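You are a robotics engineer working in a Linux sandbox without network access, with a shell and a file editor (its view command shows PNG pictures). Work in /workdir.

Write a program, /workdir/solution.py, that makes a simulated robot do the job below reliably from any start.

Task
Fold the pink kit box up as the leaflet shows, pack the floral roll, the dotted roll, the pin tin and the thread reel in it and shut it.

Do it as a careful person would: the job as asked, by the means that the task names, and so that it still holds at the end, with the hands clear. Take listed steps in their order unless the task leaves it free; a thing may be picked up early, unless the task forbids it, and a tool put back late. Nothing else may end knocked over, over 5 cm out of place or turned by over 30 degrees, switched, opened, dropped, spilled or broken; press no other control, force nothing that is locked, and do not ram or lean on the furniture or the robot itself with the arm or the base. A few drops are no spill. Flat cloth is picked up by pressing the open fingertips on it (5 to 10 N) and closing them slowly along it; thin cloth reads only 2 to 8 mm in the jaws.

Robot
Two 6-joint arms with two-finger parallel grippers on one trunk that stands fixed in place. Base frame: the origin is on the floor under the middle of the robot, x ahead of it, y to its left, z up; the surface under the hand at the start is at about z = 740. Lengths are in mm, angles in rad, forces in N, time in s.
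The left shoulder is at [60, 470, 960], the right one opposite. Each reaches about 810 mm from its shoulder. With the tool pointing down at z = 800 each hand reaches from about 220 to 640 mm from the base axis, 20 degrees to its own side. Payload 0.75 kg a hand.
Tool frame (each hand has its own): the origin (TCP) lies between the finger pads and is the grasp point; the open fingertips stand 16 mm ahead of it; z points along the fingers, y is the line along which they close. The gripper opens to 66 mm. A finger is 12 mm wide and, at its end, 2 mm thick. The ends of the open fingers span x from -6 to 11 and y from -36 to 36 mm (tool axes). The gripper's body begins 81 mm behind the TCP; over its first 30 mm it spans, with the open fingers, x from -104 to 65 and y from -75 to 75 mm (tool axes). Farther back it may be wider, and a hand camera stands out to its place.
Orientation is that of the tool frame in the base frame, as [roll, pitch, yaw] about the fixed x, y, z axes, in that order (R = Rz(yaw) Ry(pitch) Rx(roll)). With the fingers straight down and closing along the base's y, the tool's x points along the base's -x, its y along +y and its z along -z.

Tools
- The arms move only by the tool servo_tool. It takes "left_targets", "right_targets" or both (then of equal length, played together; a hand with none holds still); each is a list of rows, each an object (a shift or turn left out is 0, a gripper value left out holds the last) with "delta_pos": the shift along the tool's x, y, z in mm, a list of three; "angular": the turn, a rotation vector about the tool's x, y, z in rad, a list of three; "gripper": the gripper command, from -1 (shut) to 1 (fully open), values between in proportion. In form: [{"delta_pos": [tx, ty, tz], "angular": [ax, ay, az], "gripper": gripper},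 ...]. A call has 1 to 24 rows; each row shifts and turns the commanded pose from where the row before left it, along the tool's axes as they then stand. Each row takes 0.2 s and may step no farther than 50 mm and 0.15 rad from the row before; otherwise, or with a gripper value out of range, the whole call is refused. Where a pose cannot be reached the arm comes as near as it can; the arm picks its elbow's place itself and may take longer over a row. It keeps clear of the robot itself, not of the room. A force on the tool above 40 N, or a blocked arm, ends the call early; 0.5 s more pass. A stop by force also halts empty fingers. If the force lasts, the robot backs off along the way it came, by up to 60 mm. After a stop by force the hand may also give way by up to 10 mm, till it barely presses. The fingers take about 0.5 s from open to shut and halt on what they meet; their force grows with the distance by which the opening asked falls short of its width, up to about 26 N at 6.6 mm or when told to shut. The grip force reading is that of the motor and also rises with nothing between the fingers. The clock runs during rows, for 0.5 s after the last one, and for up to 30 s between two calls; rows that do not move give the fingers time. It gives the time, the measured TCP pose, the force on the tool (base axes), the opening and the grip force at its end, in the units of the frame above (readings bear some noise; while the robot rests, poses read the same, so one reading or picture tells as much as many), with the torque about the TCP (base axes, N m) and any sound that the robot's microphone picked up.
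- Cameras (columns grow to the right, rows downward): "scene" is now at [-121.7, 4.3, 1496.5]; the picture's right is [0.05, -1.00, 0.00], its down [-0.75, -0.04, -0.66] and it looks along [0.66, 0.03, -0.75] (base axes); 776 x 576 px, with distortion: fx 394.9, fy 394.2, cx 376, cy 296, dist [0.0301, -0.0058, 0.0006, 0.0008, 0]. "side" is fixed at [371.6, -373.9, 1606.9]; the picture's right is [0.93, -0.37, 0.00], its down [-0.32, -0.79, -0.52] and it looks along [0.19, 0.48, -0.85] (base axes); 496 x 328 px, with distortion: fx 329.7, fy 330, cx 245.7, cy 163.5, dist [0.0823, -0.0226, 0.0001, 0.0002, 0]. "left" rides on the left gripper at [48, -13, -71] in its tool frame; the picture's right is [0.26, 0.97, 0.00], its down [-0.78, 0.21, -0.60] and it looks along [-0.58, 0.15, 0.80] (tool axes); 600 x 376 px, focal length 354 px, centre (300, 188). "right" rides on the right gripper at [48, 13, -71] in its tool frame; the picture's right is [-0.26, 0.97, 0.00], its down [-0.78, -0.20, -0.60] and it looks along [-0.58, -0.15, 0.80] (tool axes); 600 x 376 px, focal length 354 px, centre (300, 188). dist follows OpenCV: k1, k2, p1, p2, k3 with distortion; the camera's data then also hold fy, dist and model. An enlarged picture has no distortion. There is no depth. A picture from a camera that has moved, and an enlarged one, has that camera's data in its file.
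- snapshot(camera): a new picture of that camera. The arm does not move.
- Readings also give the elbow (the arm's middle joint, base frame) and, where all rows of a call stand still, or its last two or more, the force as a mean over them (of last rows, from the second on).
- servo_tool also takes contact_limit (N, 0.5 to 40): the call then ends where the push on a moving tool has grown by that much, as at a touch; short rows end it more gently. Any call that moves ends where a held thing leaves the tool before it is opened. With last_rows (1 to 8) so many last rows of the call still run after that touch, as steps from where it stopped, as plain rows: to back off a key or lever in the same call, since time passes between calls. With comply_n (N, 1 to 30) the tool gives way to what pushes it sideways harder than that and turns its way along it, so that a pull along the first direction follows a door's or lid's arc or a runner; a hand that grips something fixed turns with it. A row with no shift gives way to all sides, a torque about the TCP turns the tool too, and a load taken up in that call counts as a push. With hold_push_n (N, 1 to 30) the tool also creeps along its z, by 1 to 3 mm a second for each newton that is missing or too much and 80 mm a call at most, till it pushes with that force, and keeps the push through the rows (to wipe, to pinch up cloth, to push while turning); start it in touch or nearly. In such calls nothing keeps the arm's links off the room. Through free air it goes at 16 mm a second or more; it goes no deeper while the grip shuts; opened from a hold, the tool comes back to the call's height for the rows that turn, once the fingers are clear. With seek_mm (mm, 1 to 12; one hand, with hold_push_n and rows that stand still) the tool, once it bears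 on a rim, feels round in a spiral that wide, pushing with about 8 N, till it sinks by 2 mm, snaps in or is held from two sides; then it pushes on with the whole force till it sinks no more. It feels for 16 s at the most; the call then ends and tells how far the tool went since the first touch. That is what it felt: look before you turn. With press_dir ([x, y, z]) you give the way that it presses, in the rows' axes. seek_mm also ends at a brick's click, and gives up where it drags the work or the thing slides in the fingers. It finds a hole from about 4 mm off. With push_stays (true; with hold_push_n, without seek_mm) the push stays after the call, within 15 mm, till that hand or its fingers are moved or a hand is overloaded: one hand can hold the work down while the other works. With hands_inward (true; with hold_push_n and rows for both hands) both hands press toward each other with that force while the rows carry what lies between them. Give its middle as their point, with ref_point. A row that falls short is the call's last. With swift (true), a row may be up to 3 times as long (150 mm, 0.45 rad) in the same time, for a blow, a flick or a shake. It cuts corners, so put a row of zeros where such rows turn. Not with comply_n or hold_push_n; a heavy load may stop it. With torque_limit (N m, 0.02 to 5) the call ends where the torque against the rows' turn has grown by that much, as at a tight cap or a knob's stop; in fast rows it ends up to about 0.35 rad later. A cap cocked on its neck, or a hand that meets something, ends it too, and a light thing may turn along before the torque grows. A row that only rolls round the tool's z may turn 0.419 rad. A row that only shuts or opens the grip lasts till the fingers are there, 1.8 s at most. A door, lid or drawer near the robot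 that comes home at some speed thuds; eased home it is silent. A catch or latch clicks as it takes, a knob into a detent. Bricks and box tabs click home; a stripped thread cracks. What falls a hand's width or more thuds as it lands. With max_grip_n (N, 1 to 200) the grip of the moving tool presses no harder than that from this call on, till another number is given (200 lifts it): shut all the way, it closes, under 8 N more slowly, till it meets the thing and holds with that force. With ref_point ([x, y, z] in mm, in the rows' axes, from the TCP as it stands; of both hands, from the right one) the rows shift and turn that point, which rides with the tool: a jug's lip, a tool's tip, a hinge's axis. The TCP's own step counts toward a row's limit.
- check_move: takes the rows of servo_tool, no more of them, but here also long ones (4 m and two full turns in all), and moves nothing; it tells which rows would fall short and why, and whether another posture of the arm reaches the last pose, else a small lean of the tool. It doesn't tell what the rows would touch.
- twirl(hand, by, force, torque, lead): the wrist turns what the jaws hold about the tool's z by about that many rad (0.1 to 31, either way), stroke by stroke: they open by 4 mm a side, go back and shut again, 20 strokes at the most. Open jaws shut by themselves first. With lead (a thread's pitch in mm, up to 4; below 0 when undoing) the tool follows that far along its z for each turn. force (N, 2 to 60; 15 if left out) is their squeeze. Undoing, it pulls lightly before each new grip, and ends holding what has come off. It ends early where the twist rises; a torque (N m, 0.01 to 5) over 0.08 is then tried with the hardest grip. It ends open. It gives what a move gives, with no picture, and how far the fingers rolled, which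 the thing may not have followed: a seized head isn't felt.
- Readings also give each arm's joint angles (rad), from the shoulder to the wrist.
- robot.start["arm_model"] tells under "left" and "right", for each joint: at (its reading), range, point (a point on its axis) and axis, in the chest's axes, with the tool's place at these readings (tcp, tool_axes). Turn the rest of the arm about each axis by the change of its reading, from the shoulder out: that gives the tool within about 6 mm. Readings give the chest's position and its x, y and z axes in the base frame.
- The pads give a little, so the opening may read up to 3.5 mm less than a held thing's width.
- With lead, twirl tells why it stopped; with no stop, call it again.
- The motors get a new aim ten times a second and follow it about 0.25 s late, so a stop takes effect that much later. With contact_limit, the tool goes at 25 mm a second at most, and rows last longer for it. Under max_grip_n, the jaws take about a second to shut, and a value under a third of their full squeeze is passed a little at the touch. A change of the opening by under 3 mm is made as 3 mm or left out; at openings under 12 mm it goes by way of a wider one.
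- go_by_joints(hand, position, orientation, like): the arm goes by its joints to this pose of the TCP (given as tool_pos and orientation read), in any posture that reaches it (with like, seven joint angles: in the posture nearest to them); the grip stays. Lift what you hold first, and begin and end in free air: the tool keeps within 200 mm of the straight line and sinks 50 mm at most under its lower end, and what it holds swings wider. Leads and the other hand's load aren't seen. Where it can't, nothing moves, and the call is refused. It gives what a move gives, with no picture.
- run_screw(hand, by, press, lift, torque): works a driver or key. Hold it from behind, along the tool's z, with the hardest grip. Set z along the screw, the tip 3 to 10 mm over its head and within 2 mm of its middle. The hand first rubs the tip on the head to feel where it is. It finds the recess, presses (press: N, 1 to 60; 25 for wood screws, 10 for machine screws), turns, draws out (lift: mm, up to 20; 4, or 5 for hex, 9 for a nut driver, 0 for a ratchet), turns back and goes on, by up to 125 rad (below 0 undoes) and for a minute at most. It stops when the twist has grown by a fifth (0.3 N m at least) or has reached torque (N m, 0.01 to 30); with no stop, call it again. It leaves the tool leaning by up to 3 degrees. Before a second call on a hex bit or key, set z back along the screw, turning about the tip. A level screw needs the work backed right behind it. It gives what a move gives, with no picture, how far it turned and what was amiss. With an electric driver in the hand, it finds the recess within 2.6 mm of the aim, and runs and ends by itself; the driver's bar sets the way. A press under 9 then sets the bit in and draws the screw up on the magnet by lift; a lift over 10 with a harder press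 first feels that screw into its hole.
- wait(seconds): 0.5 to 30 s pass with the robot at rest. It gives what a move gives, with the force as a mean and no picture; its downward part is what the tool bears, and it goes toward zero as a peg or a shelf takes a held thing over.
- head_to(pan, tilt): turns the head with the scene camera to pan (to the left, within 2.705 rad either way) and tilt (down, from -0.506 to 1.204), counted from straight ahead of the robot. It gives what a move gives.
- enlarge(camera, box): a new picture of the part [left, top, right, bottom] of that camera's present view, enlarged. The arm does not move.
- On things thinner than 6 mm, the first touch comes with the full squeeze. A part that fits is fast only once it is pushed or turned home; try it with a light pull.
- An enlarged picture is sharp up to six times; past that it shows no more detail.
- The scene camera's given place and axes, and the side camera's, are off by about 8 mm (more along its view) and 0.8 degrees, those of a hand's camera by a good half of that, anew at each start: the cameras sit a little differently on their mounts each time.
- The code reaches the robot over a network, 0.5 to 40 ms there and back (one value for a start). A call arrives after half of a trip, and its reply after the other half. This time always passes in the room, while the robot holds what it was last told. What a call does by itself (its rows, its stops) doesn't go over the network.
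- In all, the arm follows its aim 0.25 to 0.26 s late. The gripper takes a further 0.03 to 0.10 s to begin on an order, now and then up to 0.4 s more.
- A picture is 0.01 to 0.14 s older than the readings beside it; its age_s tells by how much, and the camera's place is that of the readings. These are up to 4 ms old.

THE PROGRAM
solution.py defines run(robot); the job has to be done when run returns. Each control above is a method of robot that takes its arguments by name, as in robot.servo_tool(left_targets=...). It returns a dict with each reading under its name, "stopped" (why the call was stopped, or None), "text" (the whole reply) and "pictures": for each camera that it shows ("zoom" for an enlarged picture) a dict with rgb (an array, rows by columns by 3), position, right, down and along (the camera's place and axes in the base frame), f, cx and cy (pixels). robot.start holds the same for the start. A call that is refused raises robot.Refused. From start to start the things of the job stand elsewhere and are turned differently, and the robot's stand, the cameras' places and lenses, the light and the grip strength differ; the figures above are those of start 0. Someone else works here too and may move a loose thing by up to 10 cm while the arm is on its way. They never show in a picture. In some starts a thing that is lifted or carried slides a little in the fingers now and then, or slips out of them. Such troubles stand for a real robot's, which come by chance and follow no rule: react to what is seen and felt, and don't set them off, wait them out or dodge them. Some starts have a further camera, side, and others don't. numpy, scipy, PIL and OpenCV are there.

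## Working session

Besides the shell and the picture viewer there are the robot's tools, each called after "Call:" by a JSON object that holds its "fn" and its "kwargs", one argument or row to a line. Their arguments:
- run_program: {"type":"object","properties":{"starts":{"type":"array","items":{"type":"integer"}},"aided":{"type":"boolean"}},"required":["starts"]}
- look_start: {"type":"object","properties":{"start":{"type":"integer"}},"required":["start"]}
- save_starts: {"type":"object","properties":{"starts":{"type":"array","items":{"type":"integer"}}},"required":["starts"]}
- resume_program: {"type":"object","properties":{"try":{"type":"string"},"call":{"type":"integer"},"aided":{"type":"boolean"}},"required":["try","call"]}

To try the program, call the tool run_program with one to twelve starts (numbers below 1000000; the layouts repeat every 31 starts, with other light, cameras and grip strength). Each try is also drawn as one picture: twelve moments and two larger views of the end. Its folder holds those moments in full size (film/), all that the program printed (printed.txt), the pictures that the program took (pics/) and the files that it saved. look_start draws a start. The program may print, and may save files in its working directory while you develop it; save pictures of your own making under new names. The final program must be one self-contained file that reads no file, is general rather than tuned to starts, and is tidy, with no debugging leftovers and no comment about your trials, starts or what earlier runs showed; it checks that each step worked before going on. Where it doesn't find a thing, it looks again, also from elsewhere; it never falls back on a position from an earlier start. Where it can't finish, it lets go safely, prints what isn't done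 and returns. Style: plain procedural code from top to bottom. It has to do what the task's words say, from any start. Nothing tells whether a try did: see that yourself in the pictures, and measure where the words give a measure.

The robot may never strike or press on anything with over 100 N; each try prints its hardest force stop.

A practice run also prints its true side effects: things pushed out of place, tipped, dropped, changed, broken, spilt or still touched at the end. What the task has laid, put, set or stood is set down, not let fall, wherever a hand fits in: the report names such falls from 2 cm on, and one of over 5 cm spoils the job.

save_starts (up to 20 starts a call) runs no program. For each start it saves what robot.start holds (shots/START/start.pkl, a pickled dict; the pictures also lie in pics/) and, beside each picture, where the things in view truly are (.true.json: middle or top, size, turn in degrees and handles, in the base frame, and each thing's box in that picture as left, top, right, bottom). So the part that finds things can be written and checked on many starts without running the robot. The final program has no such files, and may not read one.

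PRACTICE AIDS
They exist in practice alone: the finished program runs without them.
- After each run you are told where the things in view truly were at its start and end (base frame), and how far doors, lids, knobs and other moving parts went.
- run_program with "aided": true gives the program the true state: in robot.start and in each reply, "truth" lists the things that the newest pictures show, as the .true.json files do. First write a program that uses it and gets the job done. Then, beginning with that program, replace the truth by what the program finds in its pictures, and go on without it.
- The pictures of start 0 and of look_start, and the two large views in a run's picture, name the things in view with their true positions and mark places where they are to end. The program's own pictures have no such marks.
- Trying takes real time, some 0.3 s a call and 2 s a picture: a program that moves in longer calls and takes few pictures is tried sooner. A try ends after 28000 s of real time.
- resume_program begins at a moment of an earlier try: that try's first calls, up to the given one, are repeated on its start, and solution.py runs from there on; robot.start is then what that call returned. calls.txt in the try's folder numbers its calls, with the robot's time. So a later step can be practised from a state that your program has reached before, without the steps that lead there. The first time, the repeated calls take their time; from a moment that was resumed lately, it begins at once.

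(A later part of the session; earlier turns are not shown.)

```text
truly, parts that move: pink kit box front wall turns from 90 (shut) to 0 (open) degrees: -0 at the start, -0.1 to 91 on the way, 89.4 at the end; pink kit box wall top turns from 90 (shut) to 0 (open) degrees: -0 at the start, -0 to 95 on the way, 94.9 at the end; pink kit box right side turns from 90 (shut) to 0 (open) degrees: 0 at the start, 0 to 137.5 on the way, 91.5 at the end; pink kit box inner wall turns from 90 (shut) to 0 (open) degrees: 0 at the start, -0.2 to 111.2 on the way, 84.2 at the end; pink kit box right front ear turns from 90 (shut) to 0 (open) degrees: -0 at the start, -6.7 to 153.6 on the way, 89.6 at the end; pink kit box back wall turns from 90 (shut) to 0 (open) degrees: -0 at the start, -0.3 to 90.6 on the way, 87.4 at the end; pink kit box left side turns from 90 (shut) to 0 (open) degrees: 0 at the start, 0 to 134.6 on the way, 89.8 at the end; pink kit box left front ear turns from 90 (shut) to 0 (open) degrees: -0 at the start, -0.9 to 148.2 on the way, 89.6 at the end
The box is folded, packed and shut.

start 189: the program ran to its end; ended at 1094 s after 564 calls; force stops 0; side effects: none; picture: runs/081_start189/film.png
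truly, at the start (base frame, mm): pink kit box middle [360.0, 323.0, 741.0], turned 35.0 degrees; floral roll middle [445.0, -17.0, 754.0], turned -75.0 degrees; pink kit box inside top [359.0, 325.0, 743.0], turned 35.0 degrees; dotted roll middle [451.0, -133.0, 754.0], turned 59.0 degrees; pin tin middle [262.0, -133.0, 750.0], turned -83.0 degrees; thread reel middle [307.0, -38.0, 757.0], turned -148.0 degrees; pink kit box front wall middle [418.0, 242.0, 741.0], turned to -0.0 degrees (shut 90.0, open 0.0); pink kit box left side middle [259.0, 252.0, 741.0], turned to 0.0 degrees (shut 90.0, open 0.0); pink kit box wall top middle [432.0, 221.0, 741.0], turned to -0.0 degrees (shut 90.0, open 0.0); pink kit box back wall middle [303.0, 404.0, 741.0], turned to -0.0 degrees (shut 90.0, open 0.0); pink kit box left front ear middle [318.0, 169.0, 741.0], turned to -0.0 degrees (shut 90.0, open 0.0); pink kit box inner wall middle [447.0, 201.0, 741.0], turned to 0.0 degrees (shut 90.0, open 0.0); pink kit box right side middle [461.0, 395.0, 741.0], turned to 0.0 degrees (shut 90.0, open 0.0); pink kit box left back ear middle [202.0, 332.0, 741.0], turned to 0.0 degrees (shut 90.0, open 0.0); pink kit box right front ear middle [520.0, 312.0, 741.0], turned to -0.0 degrees (shut 90.0, open 0.0); pink kit box right back ear middle [404.0, 476.0, 741.0], turned to 0.0 degrees (shut 90.0, open 0.0)
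truly, at the end (base frame, mm): pink kit box middle [381.0, 50.0, 742.0], turned 0.0 degrees; floral roll middle [439.0, 59.0, 757.0], turned 1.0 degrees; pink kit box inside top [381.0, 52.0, 743.0], turned 0.0 degrees; dotted roll middle [321.0, 55.0, 757.0], turned -179.0 degrees; pin tin middle [382.0, 33.0, 753.0], turned 0.0 degrees; thread reel middle [383.0, 91.0, 760.0], turned -27.0 degrees; pink kit box wall top middle [381.0, -23.0, 786.0], turned to 94.9 degrees (shut 90.0, open 0.0); pink kit box left front ear middle [308.0, -23.0, 764.0], turned to 89.6 degrees (shut 90.0, open 0.0); pink kit box front wall middle [381.0, -26.0, 764.0], turned to 89.4 degrees (shut 90.0, open 0.0); pink kit box left back ear middle [305.0, 124.0, 764.0], turned to 89.4 degrees (shut 90.0, open 0.0); pink kit box inner wall middle [381.0, -19.0, 764.0], turned to 84.2 degrees (shut 90.0, open 0.0); pink kit box back wall middle [381.0, 128.0, 764.0], turned to 87.3 degrees (shut 90.0, open 0.0); pink kit box lid flap middle [381.0, -15.0, 765.0], turned to 85.7 degrees (shut 90.0, open 0.0); pink kit box right front ear middle [454.0, -23.0, 763.0], turned to 89.6 degrees (shut 90.0, open 0.0); pink kit box right back ear middle [457.0, 124.0, 763.0], turned to 89.5 degrees (shut 90.0, open 0.0); pink kit box lid middle [381.0, 57.0, 785.0], turned to 93.9 degrees (shut 90.0, open 0.0)
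truly, parts that move: pink kit box front wall turns from 90 (shut) to 0 (open) degrees: -0 at the start, -0.1 to 91.1 on the way, 89.4 at the end; pink kit box left side turns from 90 (shut) to 0 (open) degrees: 0 at the start, 0 to 139.5 on the way, 89.8 at the end; pink kit box wall top turns from 90 (shut) to 0 (open) degrees: -0 at the start, -0 to 95 on the way, 94.9 at the end; pink kit box back wall turns from 90 (shut) to 0 (open) degrees: -0 at the start, -0.7 to 90.6 on the way, 87.3 at the end; pink kit box left front ear turns from 90 (shut) to 0 (open) degrees: -0 at the start, -11.3 to 147.3 on the way, 89.6 at the end; pink kit box inner wall turns from 90 (shut) to 0 (open) degrees: 0 at the start, 0 to 111.7 on the way, 84.2 at the end; pink kit box right side turns from 90 (shut) to 0 (open) degrees: 0 at the start, 0 to 139.5 on the way, 91.5 at the end; pink kit box left back ear turns from 90 (shut) to 0 (open) degrees: 0 at the start, -11.3 to 153.1 on the way, 89.4 at the end
The box is folded, packed and shut.

start 190: the program ran to its end; ended at 1121 s after 574 calls; force stops 1, the hardest at 40 N; side effects: none; picture: runs/081_start190/film.png
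truly, at the start (base frame, mm): pink kit box middle [506.0, 218.0, 741.0], turned 0.0 degrees; floral roll middle [567.0, -110.0, 754.0], turned 72.0 degrees; pink kit box inside top [506.0, 220.0, 743.0], turned 0.0 degrees; dotted roll middle [536.0, -186.0, 754.0], turned 96.0 degrees; pin tin middle [434.0, -146.0, 750.0], turned -99.0 degrees; thread reel middle [371.0, -64.0, 757.0], turned -149.0 degrees; pink kit box left front ear middle [383.0, 116.0, 741.0], turned to -0.0 degrees (shut 90.0, open 0.0); pink kit box left side middle [382.0, 217.0, 741.0], turned to 0.0 degrees (shut 90.0, open 0.0); pink kit box front wall middle [507.0, 119.0, 741.0], turned to -0.0 degrees (shut 90.0, open 0.0); pink kit box wall top middle [508.0, 93.0, 741.0], turned to -0.0 degrees (shut 90.0, open 0.0); pink kit box left back ear middle [382.0, 316.0, 741.0], turned to 0.0 degrees (shut 90.0, open 0.0); pink kit box inner wall middle [508.0, 68.0, 741.0], turned to 0.0 degrees (shut 90.0, open 0.0); pink kit box back wall middle [506.0, 318.0, 741.0], turned to -0.0 degrees (shut 90.0, open 0.0); pink kit box left lid wing middle [391.0, 414.0, 741.0], turned to 0.0 degrees (shut 90.0, open 0.0); pink kit box right front ear middle [631.0, 118.0, 741.0], turned to -0.0 degrees (shut 90.0, open 0.0); pink kit box right side middle [631.0, 219.0, 741.0], turned to 0.0 degrees (shut 90.0, open 0.0)
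truly, at the end (base frame, mm): pink kit box middle [387.0, 51.0, 741.0], turned -2.0 degrees; floral roll middle [443.0, 59.0, 757.0], turned 179.0 degrees; pink kit box inside top [387.0, 53.0, 743.0], turned -2.0 degrees; dotted roll middle [330.0, 54.0, 757.0], turned 178.0 degrees; pin tin middle [386.0, 37.0, 753.0], turned -2.0 degrees; thread reel middle [388.0, 96.0, 760.0], turned -126.0 degrees; pink kit box wall top middle [385.0, -22.0, 786.0], turned to 94.8 degrees (shut 90.0, open 0.0); pink kit box left front ear middle [312.0, -20.0, 764.0], turned to 89.6 degrees (shut 90.0, open 0.0); pink kit box left back ear middle [313.0, 127.0, 764.0], turned to 89.6 degrees (shut 90.0, open 0.0); pink kit box front wall middle [385.0, -26.0, 764.0], turned to 89.4 degrees (shut 90.0, open 0.0); pink kit box back wall middle [389.0, 129.0, 764.0], turned to 87.4 degrees (shut 90.0, open 0.0); pink kit box inner wall middle [385.0, -18.0, 764.0], turned to 84.3 degrees (shut 90.0, open 0.0); pink kit box lid flap middle [385.0, -14.0, 762.0], turned to 84.4 degrees (shut 90.0, open 0.0); pink kit box right front ear middle [457.0, -24.0, 763.0], turned to 89.6 degrees (shut 90.0, open 0.0); pink kit box right back ear middle [465.0, 122.0, 763.0], turned to 89.5 degrees (shut 90.0, open 0.0); pink kit box left lid wing middle [293.0, 59.0, 766.0], turned to 97.9 degrees (shut 90.0, open 0.0)
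truly, parts that move: pink kit box left front ear turns from 90 (shut) to 0 (open) degrees: -0 at the start, -13.6 to 146.2 on the way, 89.6 at the end; pink kit box left side turns from 90 (shut) to 0 (open) degrees: 0 at the start, 0 to 140.9 on the way, 89.8 at the end; pink kit box front wall turns from 90 (shut) to 0 (open) degrees: -0 at the start, -0.1 to 91.4 on the way, 89.4 at the end; pink kit box wall top turns from 90 (shut) to 0 (open) degrees: -0 at the start, -0 to 94.9 on the way, 94.8 at the end; pink kit box left back ear turns from 90 (shut) to 0 (open) degrees: 0 at the start, -13.5 to 156.5 on the way, 89.6 at the end; pink kit box inner wall turns from 90 (shut) to 0 (open) degrees: 0 at the start, 0 to 111.6 on the way, 84.3 at the end; pink kit box back wall turns from 90 (shut) to 0 (open) degrees: -0 at the start, -0.2 to 90.6 on the way, 87.4 at the end; pink kit box left lid wing turns from 90 (shut) to 0 (open) degrees: 0 at the start, 0 to 164.8 on the way, 97.9 at the end
The box is folded, packed and shut.

start 191: the program ran to its end; ended at 1160 s after 591 calls; force stops 0; side effects: none; picture: runs/081_start191/film.png
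truly, at the start (base frame, mm): pink kit box middle [312.0, 300.0, 741.0], turned -81.0 degrees; floral roll middle [422.0, 34.0, 754.0], turned 33.0 degrees; pink kit box inside top [314.0, 300.0, 743.0], turned -81.0 degrees; dotted roll middle [392.0, -101.0, 754.0], turned 8.0 degrees; pin tin middle [288.0, -53.0, 750.0], turned -113.0 degrees; thread reel middle [277.0, 33.0, 757.0], turned -157.0 degrees; pink kit box back wall middle [410.0, 316.0, 741.0], turned to -0.0 degrees (shut 90.0, open 0.0); pink kit box left back ear middle [390.0, 438.0, 741.0], turned to 0.0 degrees (shut 90.0, open 0.0); pink kit box left side middle [292.0, 422.0, 741.0], turned to 0.0 degrees (shut 90.0, open 0.0); pink kit box lid middle [503.0, 331.0, 741.0], turned to 0.0 degrees (shut 90.0, open 0.0); pink kit box right back ear middle [430.0, 193.0, 741.0], turned to 0.0 degrees (shut 90.0, open 0.0); pink kit box right side middle [333.0, 177.0, 741.0], turned to 0.0 degrees (shut 90.0, open 0.0); pink kit box front wall middle [215.0, 284.0, 741.0], turned to -0.0 degrees (shut 90.0, open 0.0); pink kit box left lid wing middle [488.0, 444.0, 741.0], turned to 0.0 degrees (shut 90.0, open 0.0); pink kit box right lid wing middle [525.0, 219.0, 741.0], turned to 0.0 degrees (shut 90.0, open 0.0); pink kit box wall top middle [189.0, 279.0, 741.0], turned to -0.0 degrees (shut 90.0, open 0.0)
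truly, at the end (base frame, mm): pink kit box middle [386.0, 62.0, 741.0], turned 1.0 degrees; floral roll middle [443.0, 69.0, 757.0], turned 0.0 degrees; pink kit box inside top [386.0, 63.0, 743.0], turned 1.0 degrees; dotted roll middle [327.0, 63.0, 757.0], turned 1.0 degrees; pin tin middle [386.0, 44.0, 753.0], turned 1.0 degrees; thread reel middle [384.0, 106.0, 760.0], turned -156.0 degrees; pink kit box left back ear middle [309.0, 134.0, 764.0], turned to 89.4 degrees (shut 90.0, open 0.0); pink kit box back wall middle [385.0, 139.0, 764.0], turned to 87.4 degrees (shut 90.0, open 0.0); pink kit box wall top middle [387.0, -12.0, 786.0], turned to 94.9 degrees (shut 90.0, open 0.0); pink kit box left front ear middle [314.0, -13.0, 764.0], turned to 89.6 degrees (shut 90.0, open 0.0); pink kit box front wall middle [387.0, -15.0, 764.0], turned to 89.4 degrees (shut 90.0, open 0.0); pink kit box inner wall middle [387.0, -8.0, 764.0], turned to 84.2 degrees (shut 90.0, open 0.0); pink kit box lid flap middle [387.0, -4.0, 762.0], turned to 84.4 degrees (shut 90.0, open 0.0); pink kit box right back ear middle [460.0, 136.0, 764.0], turned to 89.4 degrees (shut 90.0, open 0.0); pink kit box right front ear middle [459.0, -11.0, 764.0], turned to 89.6 degrees (shut 90.0, open 0.0); pink kit box lid middle [386.0, 69.0, 783.0], turned to 95.2 degrees (shut 90.0, open 0.0)
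truly, parts that move: pink kit box back wall turns from 90 (shut) to 0 (open) degrees: -0 at the start, -0.5 to 90.6 on the way, 87.4 at the end; pink kit box left back ear turns from 90 (shut) to 0 (open) degrees: 0 at the start, -7 to 157.4 on the way, 89.4 at the end; pink kit box left side turns from 90 (shut) to 0 (open) degrees: 0 at the start, 0 to 137.7 on the way, 89.8 at the end; pink kit box lid turns from 90 (shut) to 0 (open) degrees: 0 at the start, -0.1 to 95.2 on the way, 95.2 at the end; pink kit box right back ear turns from 90 (shut) to 0 (open) degrees: 0 at the start, -10.9 to 151.3 on the way, 89.4 at the end; pink kit box right side turns from 90 (shut) to 0 (open) degrees: 0 at the start, 0 to 139.7 on the way, 90.6 at the end; pink kit box front wall turns from 90 (shut) to 0 (open) degrees: -0 at the start, -0.1 to 91.3 on the way, 89.4 at the end; pink kit box left lid wing turns from 90 (shut) to 0 (open) degrees: 0 at the start, 0 to 172 on the way, 102.3 at the end
The box is folded, packed and shut.

start 192: the program ran to its end; ended at 1156 s after 584 calls; force stops 0; side effects: none; picture: runs/081_start192/film.png
truly, at the start (base frame, mm): pink kit box middle [337.0, 288.0, 741.0], turned -66.0 degrees; floral roll middle [377.0, 52.0, 754.0], turned 144.0 degrees; pink kit box inside top [339.0, 288.0, 743.0], turned -66.0 degrees; dotted roll middle [492.0, -29.0, 754.0], turned -15.0 degrees; pin tin middle [269.0, -93.0, 750.0], turned -95.0 degrees; thread reel middle [270.0, 18.0, 757.0], turned 170.0 degrees; pink kit box right front ear middle [295.0, 133.0, 741.0], turned to -0.0 degrees (shut 90.0, open 0.0); pink kit box back wall middle [428.0, 328.0, 741.0], turned to -0.0 degrees (shut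 90.0, open 0.0); pink kit box left back ear middle [377.0, 441.0, 741.0], turned to 0.0 degrees (shut 90.0, open 0.0); pink kit box right side middle [388.0, 174.0, 741.0], turned to 0.0 degrees (shut 90.0, open 0.0); pink kit box left side middle [287.0, 401.0, 741.0], turned to 0.0 degrees (shut 90.0, open 0.0); pink kit box lid middle [514.0, 367.0, 741.0], turned to 0.0 degrees (shut 90.0, open 0.0); pink kit box right back ear middle [478.0, 215.0, 741.0], turned to 0.0 degrees (shut 90.0, open 0.0); pink kit box left lid wing middle [470.0, 472.0, 741.0], turned to 0.0 degrees (shut 90.0, open 0.0); pink kit box front wall middle [246.0, 247.0, 741.0], turned to -0.0 degrees (shut 90.0, open 0.0); pink kit box right lid wing middle [563.0, 263.0, 741.0], turned to 0.0 degrees (shut 90.0, open 0.0)
truly, at the end (base frame, mm): pink kit box middle [390.0, 52.0, 741.0], turned 2.0 degrees; floral roll middle [447.0, 61.0, 757.0], turned -178.0 degrees; pink kit box inside top [390.0, 54.0, 743.0], turned 2.0 degrees; dotted roll middle [331.0, 54.0, 757.0], turned 2.0 degrees; pin tin middle [389.0, 39.0, 753.0], turned 3.0 degrees; thread reel middle [389.0, 97.0, 760.0], turned 172.0 degrees; pink kit box left front ear middle [320.0, -24.0, 764.0], turned to 89.6 degrees (shut 90.0, open 0.0); pink kit box wall top middle [393.0, -21.0, 786.0], turned to 94.9 degrees (shut 90.0, open 0.0); pink kit box left back ear middle [312.0, 123.0, 764.0], turned to 89.4 degrees (shut 90.0, open 0.0); pink kit box back wall middle [388.0, 130.0, 764.0], turned to 87.3 degrees (shut 90.0, open 0.0); pink kit box front wall middle [393.0, -25.0, 764.0], turned to 89.4 degrees (shut 90.0, open 0.0); pink kit box inner wall middle [393.0, -18.0, 764.0], turned to 84.2 degrees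 (shut 90.0, open 0.0); pink kit box lid flap middle [392.0, -13.0, 765.0], turned to 85.8 degrees (shut 90.0, open 0.0); pink kit box right back ear middle [463.0, 128.0, 763.0], turned to 89.7 degrees (shut 90.0, open 0.0); pink kit box right front ear middle [465.0, -19.0, 763.0], turned to 89.6 degrees (shut 90.0, open 0.0); pink kit box lid middle [390.0, 59.0, 785.0], turned to 93.8 degrees (shut 90.0, open 0.0)
truly, parts that move: pink kit box right front ear turns from 90 (shut) to 0 (open) degrees: -0 at the start, -6 to 149.2 on the way, 89.6 at the end; pink kit box back wall turns from 90 (shut) to 0 (open) degrees: -0 at the start, -0.3 to 90.7 on the way, 87.3 at the end; pink kit box left back ear turns from 90 (shut) to 0 (open) degrees: 0 at the start, -3 to 155.5 on the way, 89.4 at the end; pink kit box right side turns from 90 (shut) to 0 (open) degrees: 0 at the start, 0 to 137.3 on the way, 91.5 at the end; pink kit box left side turns from 90 (shut) to 0 (open) degrees: 0 at the start, 0 to 135.5 on the way, 89.8 at the end; pink kit box lid turns from 90 (shut) to 0 (open) degrees: 0 at the start, -0.1 to 93.8 on the way, 93.8 at the end; pink kit box right back ear turns from 90 (shut) to 0 (open) degrees: 0 at the start, -5.9 to 160.9 on the way, 89.7 at the end; pink kit box left lid wing turns from 90 (shut) to 0 (open) degrees: 0 at the start, 0 to 172 on the way, 102.3 at the end
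The box is folded, packed and shut.

start 193: the program ran to its end; ended at 719 s after 365 calls; force stops 0; side effects: none; picture: runs/081_start193/film.png
truly, at the start (base frame, mm): pink kit box middle [537.0, 309.0, 741.0], turned -23.0 degrees; floral roll middle [563.0, 17.0, 754.0], turned 86.0 degrees; pink kit box inside top [538.0, 310.0, 743.0], turned -23.0 degrees; dotted roll middle [606.0, -72.0, 754.0], turned -69.0 degrees; pin tin middle [454.0, -50.0, 750.0], turned -114.0 degrees; thread reel middle [446.0, 28.0, 757.0], turned -173.0 degrees; pink kit box left front ear middle [383.0, 264.0, 741.0], turned to -0.0 degrees (shut 90.0, open 0.0); pink kit box left side middle [423.0, 358.0, 741.0], turned to 0.0 degrees (shut 90.0, open 0.0); pink kit box front wall middle [498.0, 217.0, 741.0], turned to -0.0 degrees (shut 90.0, open 0.0); pink kit box wall top middle [488.0, 194.0, 741.0], turned to -0.0 degrees (shut 90.0, open 0.0); pink kit box inner wall middle [478.0, 170.0, 741.0], turned to 0.0 degrees (shut 90.0, open 0.0); pink kit box left back ear middle [462.0, 448.0, 741.0], turned to 0.0 degrees (shut 90.0, open 0.0); pink kit box back wall middle [576.0, 400.0, 741.0], turned to -0.0 degrees (shut 90.0, open 0.0); pink kit box right front ear middle [611.0, 166.0, 741.0], turned to -0.0 degrees (shut 90.0, open 0.0); pink kit box right side middle [651.0, 259.0, 741.0], turned to 0.0 degrees (shut 90.0, open 0.0); pink kit box left lid wing middle [510.0, 534.0, 741.0], turned to 0.0 degrees (shut 90.0, open 0.0)
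truly, at the end (base frame, mm): pink kit box middle [393.0, 68.0, 742.0], turned 0.0 degrees; floral roll middle [370.0, -260.0, 754.0], turned 0.0 degrees; pink kit box inside top [393.0, 69.0, 743.0], turned 0.0 degrees; dotted roll middle [531.0, -262.0, 754.0], turned 0.0 degrees; pin tin middle [448.0, -241.0, 750.0], turned 0.0 degrees; thread reel middle [489.0, -163.0, 757.0], turned -143.0 degrees; pink kit box lid flap middle [391.0, 351.0, 742.0], turned to 0.0 degrees (shut 90.0, open 0.0); pink kit box left lid wing middle [278.0, 263.0, 742.0], turned to 0.0 degrees (shut 90.0, open 0.0); pink kit box lid middle [392.0, 261.0, 741.0], turned to 0.0 degrees (shut 90.0, open 0.0); pink kit box right lid wing middle [506.0, 265.0, 742.0], turned to 0.2 degrees (shut 90.0, open 0.0); pink kit box back wall middle [392.0, 167.0, 742.0], turned to -0.1 degrees (shut 90.0, open 0.0); pink kit box left back ear middle [316.0, 138.0, 764.0], turned to 95.3 degrees (shut 90.0, open 0.0); pink kit box left front ear middle [320.0, -6.0, 764.0], turned to 89.6 degrees (shut 90.0, open 0.0); pink kit box wall top middle [393.0, -6.0, 787.0], turned to 89.8 degrees (shut 90.0, open 0.0); pink kit box front wall middle [393.0, -9.0, 764.0], turned to 89.4 degrees (shut 90.0, open 0.0); pink kit box right back ear middle [468.0, 143.0, 763.0], turned to 85.5 degrees (shut 90.0, open 0.0)
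truly, parts that move: pink kit box left front ear turns from 90 (shut) to 0 (open) degrees: -0 at the start, -11.4 to 144 on the way, 89.6 at the end; pink kit box left side turns from 90 (shut) to 0 (open) degrees: 0 at the start, 0 to 139.9 on the way, 89.3 at the end; pink kit box front wall turns from 90 (shut) to 0 (open) degrees: -0 at the start, -0.1 to 90.6 on the way, 89.4 at the end; pink kit box wall top turns from 90 (shut) to 0 (open) degrees: -0 at the start, -0 to 90.8 on the way, 89.8 at the end; pink kit box inner wall turns from 90 (shut) to 0 (open) degrees: 0 at the start, 0 to 111.3 on the way, 89.3 at the end; pink kit box left back ear turns from 90 (shut) to 0 (open) degrees: 0 at the start, -11.4 to 160.8 on the way, 95.3 at the end; pink kit box back wall turns from 90 (shut) to 0 (open) degrees: -0 at the start, -0.3 to 0.2 on the way, -0.1 at the end; pink kit box right front ear turns from 90 (shut) to 0 (open) degrees: -0 at the start, -11.2 to 151.9 on the way, 89.6 at the end
Gave up, as the left lid wing would not stay up. Not done: folding the lid's wings and flap, packing the things, shutting the lid.

start 194: the program ran to its end; ended at 1164 s after 597 calls; force stops 0; side effects: none; picture: runs/081_start194/film.png
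truly, at the start (base frame, mm): pink kit box middle [320.0, 413.0, 741.0], turned 18.0 degrees; floral roll middle [435.0, 94.0, 754.0], turned 66.0 degrees; pink kit box inside top [320.0, 415.0, 743.0], turned 18.0 degrees; dotted roll middle [485.0, -51.0, 754.0], turned -147.0 degrees; pin tin middle [325.0, -7.0, 750.0], turned -87.0 degrees; thread reel middle [321.0, 75.0, 757.0], turned 166.0 degrees; pink kit box back wall middle [290.0, 508.0, 741.0], turned to -0.0 degrees (shut 90.0, open 0.0); pink kit box right back ear middle [409.0, 545.0, 741.0], turned to 0.0 degrees (shut 90.0, open 0.0); pink kit box right side middle [439.0, 451.0, 741.0], turned to 0.0 degrees (shut 90.0, open 0.0); pink kit box lid middle [262.0, 598.0, 741.0], turned to 0.0 degrees (shut 90.0, open 0.0); pink kit box right lid wing middle [370.0, 635.0, 741.0], turned to 0.0 degrees (shut 90.0, open 0.0); pink kit box front wall middle [350.0, 319.0, 741.0], turned to -0.0 degrees (shut 90.0, open 0.0); pink kit box left back ear middle [172.0, 470.0, 741.0], turned to 0.0 degrees (shut 90.0, open 0.0); pink kit box left side middle [202.0, 376.0, 741.0], turned to 0.0 degrees (shut 90.0, open 0.0); pink kit box right front ear middle [469.0, 354.0, 741.0], turned to -0.0 degrees (shut 90.0, open 0.0); pink kit box wall top middle [358.0, 294.0, 741.0], turned to -0.0 degrees (shut 90.0, open 0.0)
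truly, at the end (base frame, mm): pink kit box middle [400.0, 65.0, 741.0], turned 3.0 degrees; floral roll middle [455.0, 75.0, 757.0], turned 4.0 degrees; dotted roll middle [340.0, 67.0, 757.0], turned -176.0 degrees; pin tin middle [401.0, 52.0, 753.0], turned 2.0 degrees; thread reel middle [399.0, 109.0, 760.0], turned 170.0 degrees; pink kit box left back ear middle [320.0, 135.0, 764.0], turned to 89.4 degrees (shut 90.0, open 0.0); pink kit box back wall middle [396.0, 143.0, 764.0], turned to 87.3 degrees (shut 90.0, open 0.0); pink kit box left front ear middle [331.0, -12.0, 764.0], turned to 89.6 degrees (shut 90.0, open 0.0); pink kit box wall top middle [404.0, -8.0, 786.0], turned to 94.4 degrees (shut 90.0, open 0.0); pink kit box front wall middle [404.0, -11.0, 764.0], turned to 89.4 degrees (shut 90.0, open 0.0); pink kit box right back ear middle [471.0, 143.0, 763.0], turned to 89.6 degrees (shut 90.0, open 0.0); pink kit box inner wall middle [404.0, -4.0, 764.0], turned to 84.7 degrees (shut 90.0, open 0.0); pink kit box lid flap middle [403.0, 0.0, 765.0], turned to 85.8 degrees (shut 90.0, open 0.0); pink kit box right front ear middle [476.0, -4.0, 763.0], turned to 89.6 degrees (shut 90.0, open 0.0); pink kit box lid middle [399.0, 72.0, 785.0], turned to 93.8 degrees (shut 90.0, open 0.0); pink kit box left lid wing middle [306.0, 65.0, 768.0], turned to 102.5 degrees (shut 90.0, open 0.0)
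truly, parts that move: pink kit box back wall turns from 90 (shut) to 0 (open) degrees: -0 at the start, -0.3 to 90.7 on the way, 87.3 at the end; pink kit box right back ear turns from 90 (shut) to 0 (open) degrees: 0 at the start, -8.2 to 160 on the way, 89.6 at the end; pink kit box right side turns from 90 (shut) to 0 (open) degrees: 0 at the start, 0 to 139.8 on the way, 91.4 at the end; pink kit box lid turns from 90 (shut) to 0 (open) degrees: 0 at the start, -0.1 to 93.8 on the way, 93.8 at the end; pink kit box right lid wing turns from 90 (shut) to 0 (open) degrees: 0 at the start, 0 to 169.7 on the way, 101.4 at the end; pink kit box front wall turns from 90 (shut) to 0 (open) degrees: -0 at the start, -0.1 to 90.7 on the way, 89.4 at the end; pink kit box left back ear turns from 90 (shut) to 0 (open) degrees: 0 at the start, -14.9 to 154.5 on the way, 89.4 at the end; pink kit box left side turns from 90 (shut) to 0 (open) degrees: 0 at the start, 0 to 142.7 on the way, 89.7 at the end
The box is folded, packed and shut.

start 195: the program ran to its end; ended at 208 s after 114 calls; force stops 0; side effects: none; picture: runs/081_start195/film.png
truly, at the start (base frame, mm): pink kit box middle [508.0, 176.0, 741.0], turned 8.0 degrees; floral roll middle [560.0, -101.0, 754.0], turned -148.0 degrees; pink kit box inside top [508.0, 178.0, 743.0], turned 8.0 degrees; dotted roll middle [489.0, -249.0, 754.0], turned 28.0 degrees; pin tin middle [390.0, -250.0, 750.0], turned -112.0 degrees; thread reel middle [392.0, -118.0, 757.0], turned 177.0 degrees; pink kit box left side middle [385.0, 158.0, 741.0], turned to 0.0 degrees (shut 90.0, open 0.0); pink kit box left front ear middle [400.0, 58.0, 741.0], turned to -0.0 degrees (shut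 90.0, open 0.0); pink kit box left back ear middle [371.0, 256.0, 741.0], turned to 0.0 degrees (shut 90.0, open 0.0); pink kit box front wall middle [522.0, 78.0, 741.0], turned to -0.0 degrees (shut 90.0, open 0.0); pink kit box wall top middle [526.0, 53.0, 741.0], turned to -0.0 degrees (shut 90.0, open 0.0); pink kit box inner wall middle [530.0, 27.0, 741.0], turned to 0.0 degrees (shut 90.0, open 0.0); pink kit box back wall middle [494.0, 275.0, 741.0], turned to -0.0 degrees (shut 90.0, open 0.0); pink kit box left lid wing middle [367.0, 354.0, 741.0], turned to 0.0 degrees (shut 90.0, open 0.0); pink kit box lid middle [480.0, 368.0, 741.0], turned to 0.0 degrees (shut 90.0, open 0.0); pink kit box right side middle [631.0, 194.0, 741.0], turned to 0.0 degrees (shut 90.0, open 0.0)
truly, at the end (base frame, mm): pink kit box middle [521.0, 177.0, 742.0], turned 8.0 degrees; floral roll middle [566.0, -194.0, 754.0], turned -180.0 degrees; pink kit box inside top [521.0, 179.0, 743.0], turned 8.0 degrees; dotted roll middle [489.0, -249.0, 754.0], turned 28.0 degrees; pin tin middle [390.0, -250.0, 750.0], turned -112.0 degrees; thread reel middle [305.0, -157.0, 757.0], turned -152.0 degrees; pink kit box left lid wing middle [382.0, 356.0, 742.0], turned to 0.0 degrees (shut 90.0, open 0.0); pink kit box lid flap middle [483.0, 457.0, 741.0], turned to 0.0 degrees (shut 90.0, open 0.0); pink kit box left back ear middle [399.0, 260.0, 762.0], turned to -1.0 degrees (shut 90.0, open 0.0); pink kit box lid middle [495.0, 368.0, 742.0], turned to -0.0 degrees (shut 90.0, open 0.0); pink kit box back wall middle [508.0, 275.0, 742.0], turned to 0.0 degrees (shut 90.0, open 0.0); pink kit box left side middle [413.0, 162.0, 763.0], turned to 70.0 degrees (shut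 90.0, open 0.0); pink kit box right lid wing middle [608.0, 387.0, 742.0], turned to 0.0 degrees (shut 90.0, open 0.0); pink kit box right back ear middle [631.0, 292.0, 742.0], turned to 0.0 degrees (shut 90.0, open 0.0); pink kit box left front ear middle [426.0, 61.0, 762.0], turned to -1.0 degrees (shut 90.0, open 0.0)
truly, parts that move: pink kit box left side turns from 90 (shut) to 0 (open) degrees: 0 at the start, 0 to 125.5 on the way, 70 at the end; pink kit box left front ear turns from 90 (shut) to 0 (open) degrees: -0 at the start, -1 to -0 on the way, -1 at the end; pink kit box left back ear turns from 90 (shut) to 0 (open) degrees: 0 at the start, -1 to 0 on the way, -1 at the end; pink kit box front wall turns from 90 (shut) to 0 (open) degrees: -0 at the start, -0 to 0.1 on the way, 0 at the end; pink kit box wall top turns from 90 (shut) to 0 (open) degrees: -0 at the start, -0 to -0 on the way, -0 at the end; pink kit box inner wall turns from 90 (shut) to 0 (open) degrees: 0 at the start, 0 to 0 on the way, -0 at the end; pink kit box back wall turns from 90 (shut) to 0 (open) degrees: -0 at the start, -0 to -0 on the way, 0 at the end; pink kit box left lid wing turns from 90 (shut) to 0 (open) degrees: 0 at the start, 0 to 0 on the way, 0 at the end
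Gave up, as there is no way to slide the box to where both hands reach it. Not done: raising the sides, turning the ears in, folding the front wall, folding the lid's wings and flap, packing the things, shutting the lid.
```

```bash
cd /workdir; ls; ls src; wc -l src/*.py solution.py; cat src/e_fold.py
```

```text
dev
geo.py
lg.sh
m.png
pics
rect.py
runs
s.sh
shots
solution.py
src
start0
summ.py
v.sh
a_core.py
b_box.py
built.py
c_see.py
ck0_raised.pkl
ck28_raised.pkl
ck_101.pkl
d_things.py
dd.sh
dry.py
e_fold.py
ed.py
f_two.py
g_lid.py
ld.py
log.txt
mk.py
o1.py
o2.py
o3.py
o4.py
o5.py
t1.py
x1.py
x2.py
x3.py
x4.py
x5.py
x6.py
x7.py
y_run.py
z_dbg.py
   407 src/a_core.py
   127 src/b_box.py
  1933 src/built.py
   329 src/c_see.py
   267 src/d_things.py
    77 src/dry.py
   327 src/e_fold.py
     5 src/ed.py
   252 src/f_two.py
   124 src/g_lid.py
     9 src/ld.py
    11 src/mk.py
    13 src/o1.py
    11 src/o2.py
    11 src/o3.py
    17 src/o4.py
    18 src/o5.py
     6 src/t1.py
    42 src/x1.py
    42 src/x2.py
    64 src/x3.py
    10 src/x4.py
    17 src/x5.py
    39 src/x6.py
     8 src/x7.py
    34 src/y_run.py
    67 src/z_dbg.py
  1814 solution.py
  6081 total
# ---------------------------------------------------------------- folding with one hand

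PRESS = 21.         # N with which the inner fingertip holds the card down
TILT = 44.          # how far the hand tips in one stroke, at most


def inner_tip(side, w, t):
    return TIP - [0, side * (w / 2 + (2.5 if t > 0 else 0)), 0]


def stance(side, foot, az, t, w, press=0., pull=0., width=None):
    """The hand stands on its inner fingertip at foot. The other finger is w further out toward az, raised by the tilt t."""
    at = foot - heading(az) * (2.5 if t > 0 else 0)
    return touch(at, down(az - 90 * side, t, az), -press * UP - pull * heading(az), width, inner_tip(side, w, t))


def footing(h, side, az, t):
    """Where the inner fingertip stands."""
    p, R = pose(h)
    return p + R @ inner_tip(side, opening(h), t) + heading(az) * (2.5 if t > 0 else 0)


def reach_of(name):
    """From a panel's crease to its outer edge; the wall top counts with the inner wall."""
    _, pivot, out, outline = PANELS[name]
    return 50.8 if name == 'wall top' else np.max((np.array(outline) - pivot) @ out)


def choose_foot(h, name, inside, stances, shunned=()):
    """Where along a crease to stand, so far inside it, and on which finger, for a list of tilts and openings."""
    _, (u, v), (du, dv), _ = PANELS[name]
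    az, spread, options = azimuth(along(du, dv)), 25 if 'side' in name or 'flap' in name else 11, []
    for k in range(-2, 3):
        foot = spot(u - du * inside + dv * k * spread, v - dv * inside - du * k * spread, CARD)
        for side in (1, -1):
            poses = [stance(side, foot, az, t, w) for t, w in stances]
            cost = strain(h, poses + [raised(poses[-1], 60)]) + abs(k) / 5 + list(shunned).count(k) / 2
            options.append((cost + IMPOSSIBLE * (foot[0] < S.near + 5 and S.near > 255), k, side, foot, az))
    return min(options, key=lambda x: x[0])


def stand_on(h, side, foot, az, t, w):
    """Bring the inner fingertip down on the card; gives where it stands."""
    travel(h, stance(side, foot + 62 * UP, az, t, w), 95, w)
    go(h, stance(side, foot + 5 * UP, az, t, w), 16, 1)
    trim(h)
    play({h: [stance(side, foot + 2 * UP, az, t, w), stance(side, foot, az, t, w, 6), stance(side, foot, az, t, w, 11)]}, 1)
    S.trim[h][2] = 0
    height = footing(h, side, az, t)[2]
    if height > foot[2] + 8:
        raise Stopped('the fingertip stands too high')
    return np.r_[foot[:2], height]


def grazing_tilt(h, side, foot, az, w):
    """The tilt at which the outer fingertip all but touches the table, felt by standing on that finger."""
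    tip, at, R = TIP + [0, side * (w / 2 + 2.5), 0], foot + heading(az) * (w + 2.5), down(az - 90 * side, -6, az)
    play({h: [touch(at + UP, R, tip=tip)] + [touch(at - CARD * UP, R, -f * UP, tip=tip) for f in (6, 11)]}, 1)
    p, R = pose(h)
    tilt = -deg(np.arcsin((foot[2] - (p + R @ tip)[2] - .4) / (w + 2.5)))
    debug('   grazing %.1f' % tilt)  #D
    return np.clip(tilt, -4.5, -.5)


def bear_down(h, side, foot, az, t, w):
    """Load the inner fingertip. Gives the force to ask for, so that the arm reads as it should."""
    play({h: [stance(side, foot, az, t, w, press) for press in (8, PRESS)]}, 2)
    debug('   bears %.0f' % S.r[h + '_force'][2])  #D
    return PRESS + np.clip(PRESS + 7 - S.r[h + '_force'][2], -5, 9)


def relieved(h, press):
    """The force to ask for from here on: less, where the arm reads more than it should."""
    return press - np.clip(S.r[h + '_force'][2] - PRESS - 7, 0, 8)


def step_off(h, side, foot, az, tries=2):
    """Ease the load, open the jaws, and rise to where the hand's camera looks down along the crease.

    The hand first comes upright on the spot: a tipped fingertip may have dug in, and would take the card along."""
    try:
        play({h: [step(*aimed(h), S.wrench[h] * .4)] * 2})
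        t = deg(np.arcsin(aimed(h)[1][:, 2] @ heading(az)))
        foot, S.trim[h] = np.r_[footing(h, side, az, t)[:2], foot[2]], np.zeros(3)
        widths, upright = [opening(h)] * 2 + [*ramp(opening(h), 65.5, 5), 65.5, 65.5], min(t, 5)
        path = [stance(side, foot, az, t, w, 5, 0, before) for before, w in zip(widths, widths[2:])]
        play({h: path}, 1, max_grip_n=200)
        play({h: [stance(side, foot, az, tilt, 65.5, 10) for tilt in ramp(t, upright, 5)]}, 1)
        path = [stance(side, foot + z * UP, az, upright, 65.5) for z in (0, 4, 11, 27, 50)]
        lookouts = [stance(side, foot + 105 * UP - heading(az) * 10, az, tilt, 65.5) for tilt in (8, 20, t)]
        lookout = min(lookouts, key=lambda x: strain(h, [x]) >= IMPOSSIBLE)
        play({h: path + line(path[-1], lookout, 25)}, 1)
    except Stopped:
        if not tries or aimed(h)[0][2] > TABLE + 45:
            raise
        step_off(h, side, foot, az, tries - 1)


def edge_from_foot(length, d, a, t):
    """A panel's outer edge at the angle a, from the inner fingertip d inside its crease: along the jaws, and up the fingers."""
    a, t = rad(a), rad(t)
    x, z = length * np.cos(a) + 1.5 * np.sin(a) + d, length * np.sin(a) - 1.5 * np.cos(a) - 1.5
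    return x * np.cos(t) + z * np.sin(t), z * np.cos(t) - x * np.sin(t)


def stroke(h, name, goal, hold, shunned):
    """Fold a panel further up, to the angle goal at most.

    One fingertip holds the card down inside the crease. The other finger bites on the panel's edge and lifts it as
    the hand tips. A panel that is steep enough is then pushed on by the jaws till it lies against that finger."""
    length, a = reach_of(name), max(0, S.ang[name])
    steep = a > 36 and goal > 112
    top = min(TILT, goal - 93) if steep else TILT
    d = min(58.5 - length * np.cos(rad(a)), 14 if a < 20 else 22)
    w = edge_from_foot(length, d, a, -3)[0]
    wide = min(65.5, w + 6)
    level = -2.2 if a < 6 else -1.7
    def lift(d):
        angles, depth = np.arange(0, 135, .5), edge_from_foot(length, d, a, level)[1]
        way = [(t, angles[np.argmin(abs(edge_from_foot(length, d, angles, t)[1] - depth) + 99 * (angles > t + 75))])
               for t in ramp(level + 2, top, 3.5)]
        return [(t, edge_from_foot(length, d, x, t)[0]) for k, (t, x) in enumerate(way) if k < 6 or x <= goal]
    cost, k, side, foot, az = choose_foot(h, name, d, [(level, wide)] + lift(d)[::-4][::-1], shunned)
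    debug('stroke', name, 'from %.0f goal %.0f cost %.1f at %d' % (a, goal, cost, k))  #D
    shunned.append(k)
    if cost >= IMPOSSIBLE:
        raise Stopped('the %s is out of reach' % name)
    foot = stand_on(h, side, foot, az, 0 if a < 3 else level, wide)
    try:
        if a < 3:
            level = grazing_tilt(h, side, foot, az, wide)
        press = bear_down(h, side, foot, az, level, wide)
        at = lambda t, w, width=None: stance(side, foot, az, t, w, press, 5 if a < 12 else 3, width)
        play({h: [at(level, wide), at(level, w, w - 5)]}, 4, max_grip_n=7)
        show(h, 'bite %.1f' % w, side, foot, az)  #D
        d += np.clip(opening(h) - w, -4, 3)
        way, press = lift(d), relieved(h, press)
        if a < 12:
            w = min(opening(h), w + 3)
            play({h: [at(level + t, w, w - 9) for t in (0, 0, .4, .8, 1.3, 2)]}, 1, max_grip_n=14)
            play({h: [at(t, w) for t, w in way[:5]]})
            show(h, 'lift', side, foot, az)  #D
            if S.r[h + '_gripper_force'] > 3:
                press = relieved(h, press)
                play({h: [at(t, w, w - 10) for t, w in way[5:]]}, 1, max_grip_n=11)
        else:
            if steep:
                way += [(top, w) for w in ramp(way[-1][1], edge_from_foot(length, d, top + 84, top)[0], 2)]
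            play({h: [at(t, w, max(12, w - 7)) for t, w in way]}, 1, max_grip_n=10)
        show(h, 'top %.1f' % way[-1][1], side, foot, az)  #D
        if hold and (steep or S.r[h + '_gripper_force'] > 3):
            call('wait', seconds=hold)
        peek(name)  #D
    finally:
        step_off(h, side, foot, az)


def fold_over(h, name, goal, hold, shunned):
    """Fold a steep panel right over. The inner fingertip stands beyond its reach; the outer one leads it down."""
    length, a = reach_of(name), S.ang[name]
    d = min(length + 5, 61 - length * np.cos(rad(a)))
    arc = [(d + 28 * np.cos(x) + 1.5 * np.sin(x), 28 * np.sin(x) - 1.5 * np.cos(x) - 2.5) for x in rad(ramp(72, goal, 6))]
    way = through([(0, 65), (azimuth(arc[0]), min(65, np.hypot(*arc[0]) + max(0, 85 - a) / 4))], [5, 4])
    way += [(azimuth(tip), np.hypot(*tip)) for tip in arc[1:]]
    cost, k, side, foot, az = choose_foot(h, name, d, way[::3], shunned)
    debug('fold over', name, 'from %.0f goal %.0f cost %.1f at %d' % (a, goal, cost, k))  #D
    shunned.append(k)
    if cost >= IMPOSSIBLE:
        raise Stopped('the %s is out of reach' % name)
    foot = stand_on(h, side, foot, az, 0, 65.5)
    try:
        press = bear_down(h, side, foot, az, 0, 65.5)
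        at = lambda t, w, width=None: stance(side, foot, az, t, w, press, 0, width)
        play({h: [at(t, w, w - 2) for t, w in way]}, 2, max_grip_n=200)
        show(h, 'over', side, foot, az)  #D
        call('wait', seconds=hold)
        peek(name)  #D
        press = relieved(h, press) * .7
        play({h: [at(t, w, w) for t, w in way[:np.argmax([t for t, _ in way]) - 1:-2]]})
    finally:
        step_off(h, side, foot, az)


def raise_panel(name, least, best):
    """Work a side, a wing or the flap up with the left hand till it stays at the angle least or more; best is the aim."""
    shunned = []
    for _ in range(12):
        a = S.ang[name]
        if a >= least:
            return
        if name not in SIDES:
            bring_to_station(20)
        goal = best / S.keep
        if 'wing' in name and a >= 47:
            goal = min(goal, 172)
            done = attempt(fold_over, 'left', name, goal, 10, shunned)
        else:
            goal = min(goal, TILT + 93)
            done = attempt(stroke, 'left', name, goal + 14 * ('flap' in name), 10 * (a > 36 and 'flap' not in name), shunned)
        look({name: (max(0, a - 12), min(130, a + 70))}, ['left'])
        if S.ang[name] > a + 10:
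            shunned.clear()
        if done and a > 36 and S.ang[name] > max(a + 10, 62) and 'flap' not in name:
            S.keep = np.clip(S.ang[name] / goal, .5, .85)
    if S.ang[name] < least - 8:
        raise Unfinished('the %s would not stay up' % name)


# ---------------------------------------------------------------- sliding the box

def side_grip(name, v, r, lean, flip, angle=None, box=None):
    """The jaws across a raised side, r from its crease; the fingers lean along the wall."""
    F, t = placed(name, {name: angle or S.ang[name]}, box)
    s = PANELS[name][2][0]
    z, y = F @ [-s * np.cos(rad(lean)), np.sin(rad(lean)), 0], flip * F[:, 2]
    return touch(t + F @ [s * (101.5 + r), v, 0], np.stack([np.cross(y, z), y, z], 1))


def grip_card(h, above, goal):
    """Come down round a standing panel and shut the jaws on it."""
    travel(h, above, width=36)
    go(h, goal, 14, 1)
    trim(h)
    jaws(h, 0, 4, max_grip_n=200)
    debug('   card %.1f' % opening(h), pose(h)[0] - aimed(h)[0])  #D
    if not .7 < opening(h) < 7:
        raise Stopped('no card between the fingers')


def slides(station):
    """Ways for the box to a station, as lists of places: straight, first away from the robot, or turning where there is room."""
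    start, middle = S.box, lambda yaw: rz(yaw)[:2, :2] @ [0, 63]
    for turn in {-start[2], -start[2] + 2 * np.pi * np.sign(start[2]) * (abs(start[2]) > 2.4)}:
        goal = np.r_[station, start[2] + turn]
        yield 0, [start, goal]
        for out in (25, 50, 75):
            yield 0, [start, start + [out, 0, 0], goal]
        for at in np.mgrid[320:481:40, 120:401:40].reshape(2, -1).T:
            spin = [np.r_[at - middle(yaw), yaw] for yaw in np.linspace(start[2], goal[2], 7)]
            yield 0, [start] + spin + [goal]
            if abs(turn) > .7:
                yield 1500, [start] + spin[:4]


def under_plate(sides, angle, box=None):
    """How far these sides, raised to an angle, would reach under the robot's plate with their ears, and jam there."""
    corners = [x for name, x in zip(NAMES, outlines(dict.fromkeys(sides, angle), box)) if set(sides) & set(lineage(name))]
    return PLATE_X + 8 - np.min(np.vstack(corners)[:, 0])


def slide_is_clear(boxes):
    """Whether the box stays on the table and off the things and the leaflet."""
    things = np.vstack([solid(name, place, [.5], 1.25) for name, place in S.things.items()])
    flat, (front, right, left) = np.vstack([x[3] for x in PANELS.values()]), S.leaflet
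    risks = []
    for box in boxes:
        x, y = (flat @ rz(box[2])[:2, :2].T + box[:2]).T
        touched = panel_at(((things - [*box[:2], 0]) @ rz(box[2]))[:, :2]) > 0
        risks.append([touched.sum(), np.max((x - front + 15) * (y > right) * (y < left)), S.near + 45 - x.mean(), S.near + 30 - box[0]])
    return np.all(risks <= np.maximum(risks[0], 0))


def slide_box(station, shunned):
    """Take a raised side by its faces and slide the box toward a station."""
    ways = sorted(((extra + norm(np.diff(way, axis=0) * [1, 1, 60]).sum(), way) for extra, way in slides(station)), key=lambda x: x[0])
    sides, options = [name for name in SIDES if S.ang[name] > 55], []
    grips = [(name, v, lean, flip) for name in sides for v in (0, 45, -45) for lean in (0, -20) for flip in (1, -1)]
    if not sides:
        return raise_panel(max(SIDES, key=S.ang.get), 68, 86)
    for length, way in ways:
        boxes = through(way, [20, 20, .075])
        if len(options) < 12 and slide_is_clear(boxes):
            length += 40 * max(0, *(under_plate(sides, 80, box) for box in boxes[len(boxes) // 6::2]))
            poses = lambda name, v, lean, flip: [side_grip(name, v, 24, lean, flip, box=box) for box in boxes[:-1:4] + boxes[-1:]]
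            costs = [(strain('left', poses(*grip)) + abs(grip[1]) / 90 - grip[2] / 30, grip) for grip in grips]
            possible = [(cost + length / 200 + shunned.count(grip[0]), grip, boxes) for cost, grip in costs if cost < IMPOSSIBLE]
            options += sorted(possible, key=lambda x: x[0])[:1]
    if not options:
        raise Unfinished('there is no way to slide the box to where both hands reach it')
    cost, (name, v, lean, flip), boxes = min(options, key=lambda x: x[0])
    debug('slide cost %.1f' % cost, name, v, lean, flip, len(boxes), boxes[len(boxes) // 2], boxes[-1])  #D
    shunned.append(name)
    grip_card('left', side_grip(name, v, 62, lean, flip), side_grip(name, v, 24, lean, flip))
    path = [side_grip(name, v, 24, lean, flip, box=box) for box in boxes]
    try:
        play({'left': path}, 2)
    finally:
        p, R = aimed('left')
        S.box = boxes[np.argmin([norm(x[0] - p) + 50 * norm(logv(R.T @ x[1])) for x in path])]
    jaws('left', 45)
    play({'left': [side_grip(name, v, r, lean, flip) for r in (35, 55, 85, 120)]}, 1)


def bring_to_station(slack=18, aside=0):
    """See that the box lies square to the robot where both hands reach it, or so far to the left, with the table clear."""
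    station, shunned = S.station + [0, aside], []
    for _ in range(6):
        S.box[2] = wrap(S.box[2])
        if norm(S.box[:2] - station) < slack and abs(S.box[2]) < rad(slack / 3):
            return
        clear_station()
        if attempt(slide_box, station, shunned):
            shunned.clear()
        look({name: (20, 104) for name in SIDES if name in S.bent and S.ang[name] > 20}, ['left'])
        park()
    raise Unfinished('the box could not be brought to where both hands reach it')


def fold_sides():
    """Raise the side that is easier to reach, then the other; the box can be slid by a raised side."""
    S.station = np.array([np.clip(S.near + 102, 400, 408), 60.])
    def effort(name):
        cost, _, _, foot, _ = choose_foot('left', name, 14, [(-3, 65), (20, 55), (TILT, 50)])
        return cost + abs(norm(foot[:2] - shoulder('left')[:2]) - 380) / 100 + np.clip(under_plate([name], 50) / 3, 0, 6)
    for _ in range(4):
        for name in sorted(SIDES, key=effort):
            if S.ang[name] < 68 and effort(name) > 3.2 and max(S.ang[side] for side in SIDES) > 55:
                bring_to_station(30, 170)
            raise_panel(name, 68, 86)
            checkpoint('side%d' % (1 + (min(S.ang[side] for side in SIDES) > 55)))  #D
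        clear_station()
        bring_to_station(9)
        if min(S.ang[name] for name in SIDES) > 64:
            return
    raise Unfinished('the sides would not stay up')
```

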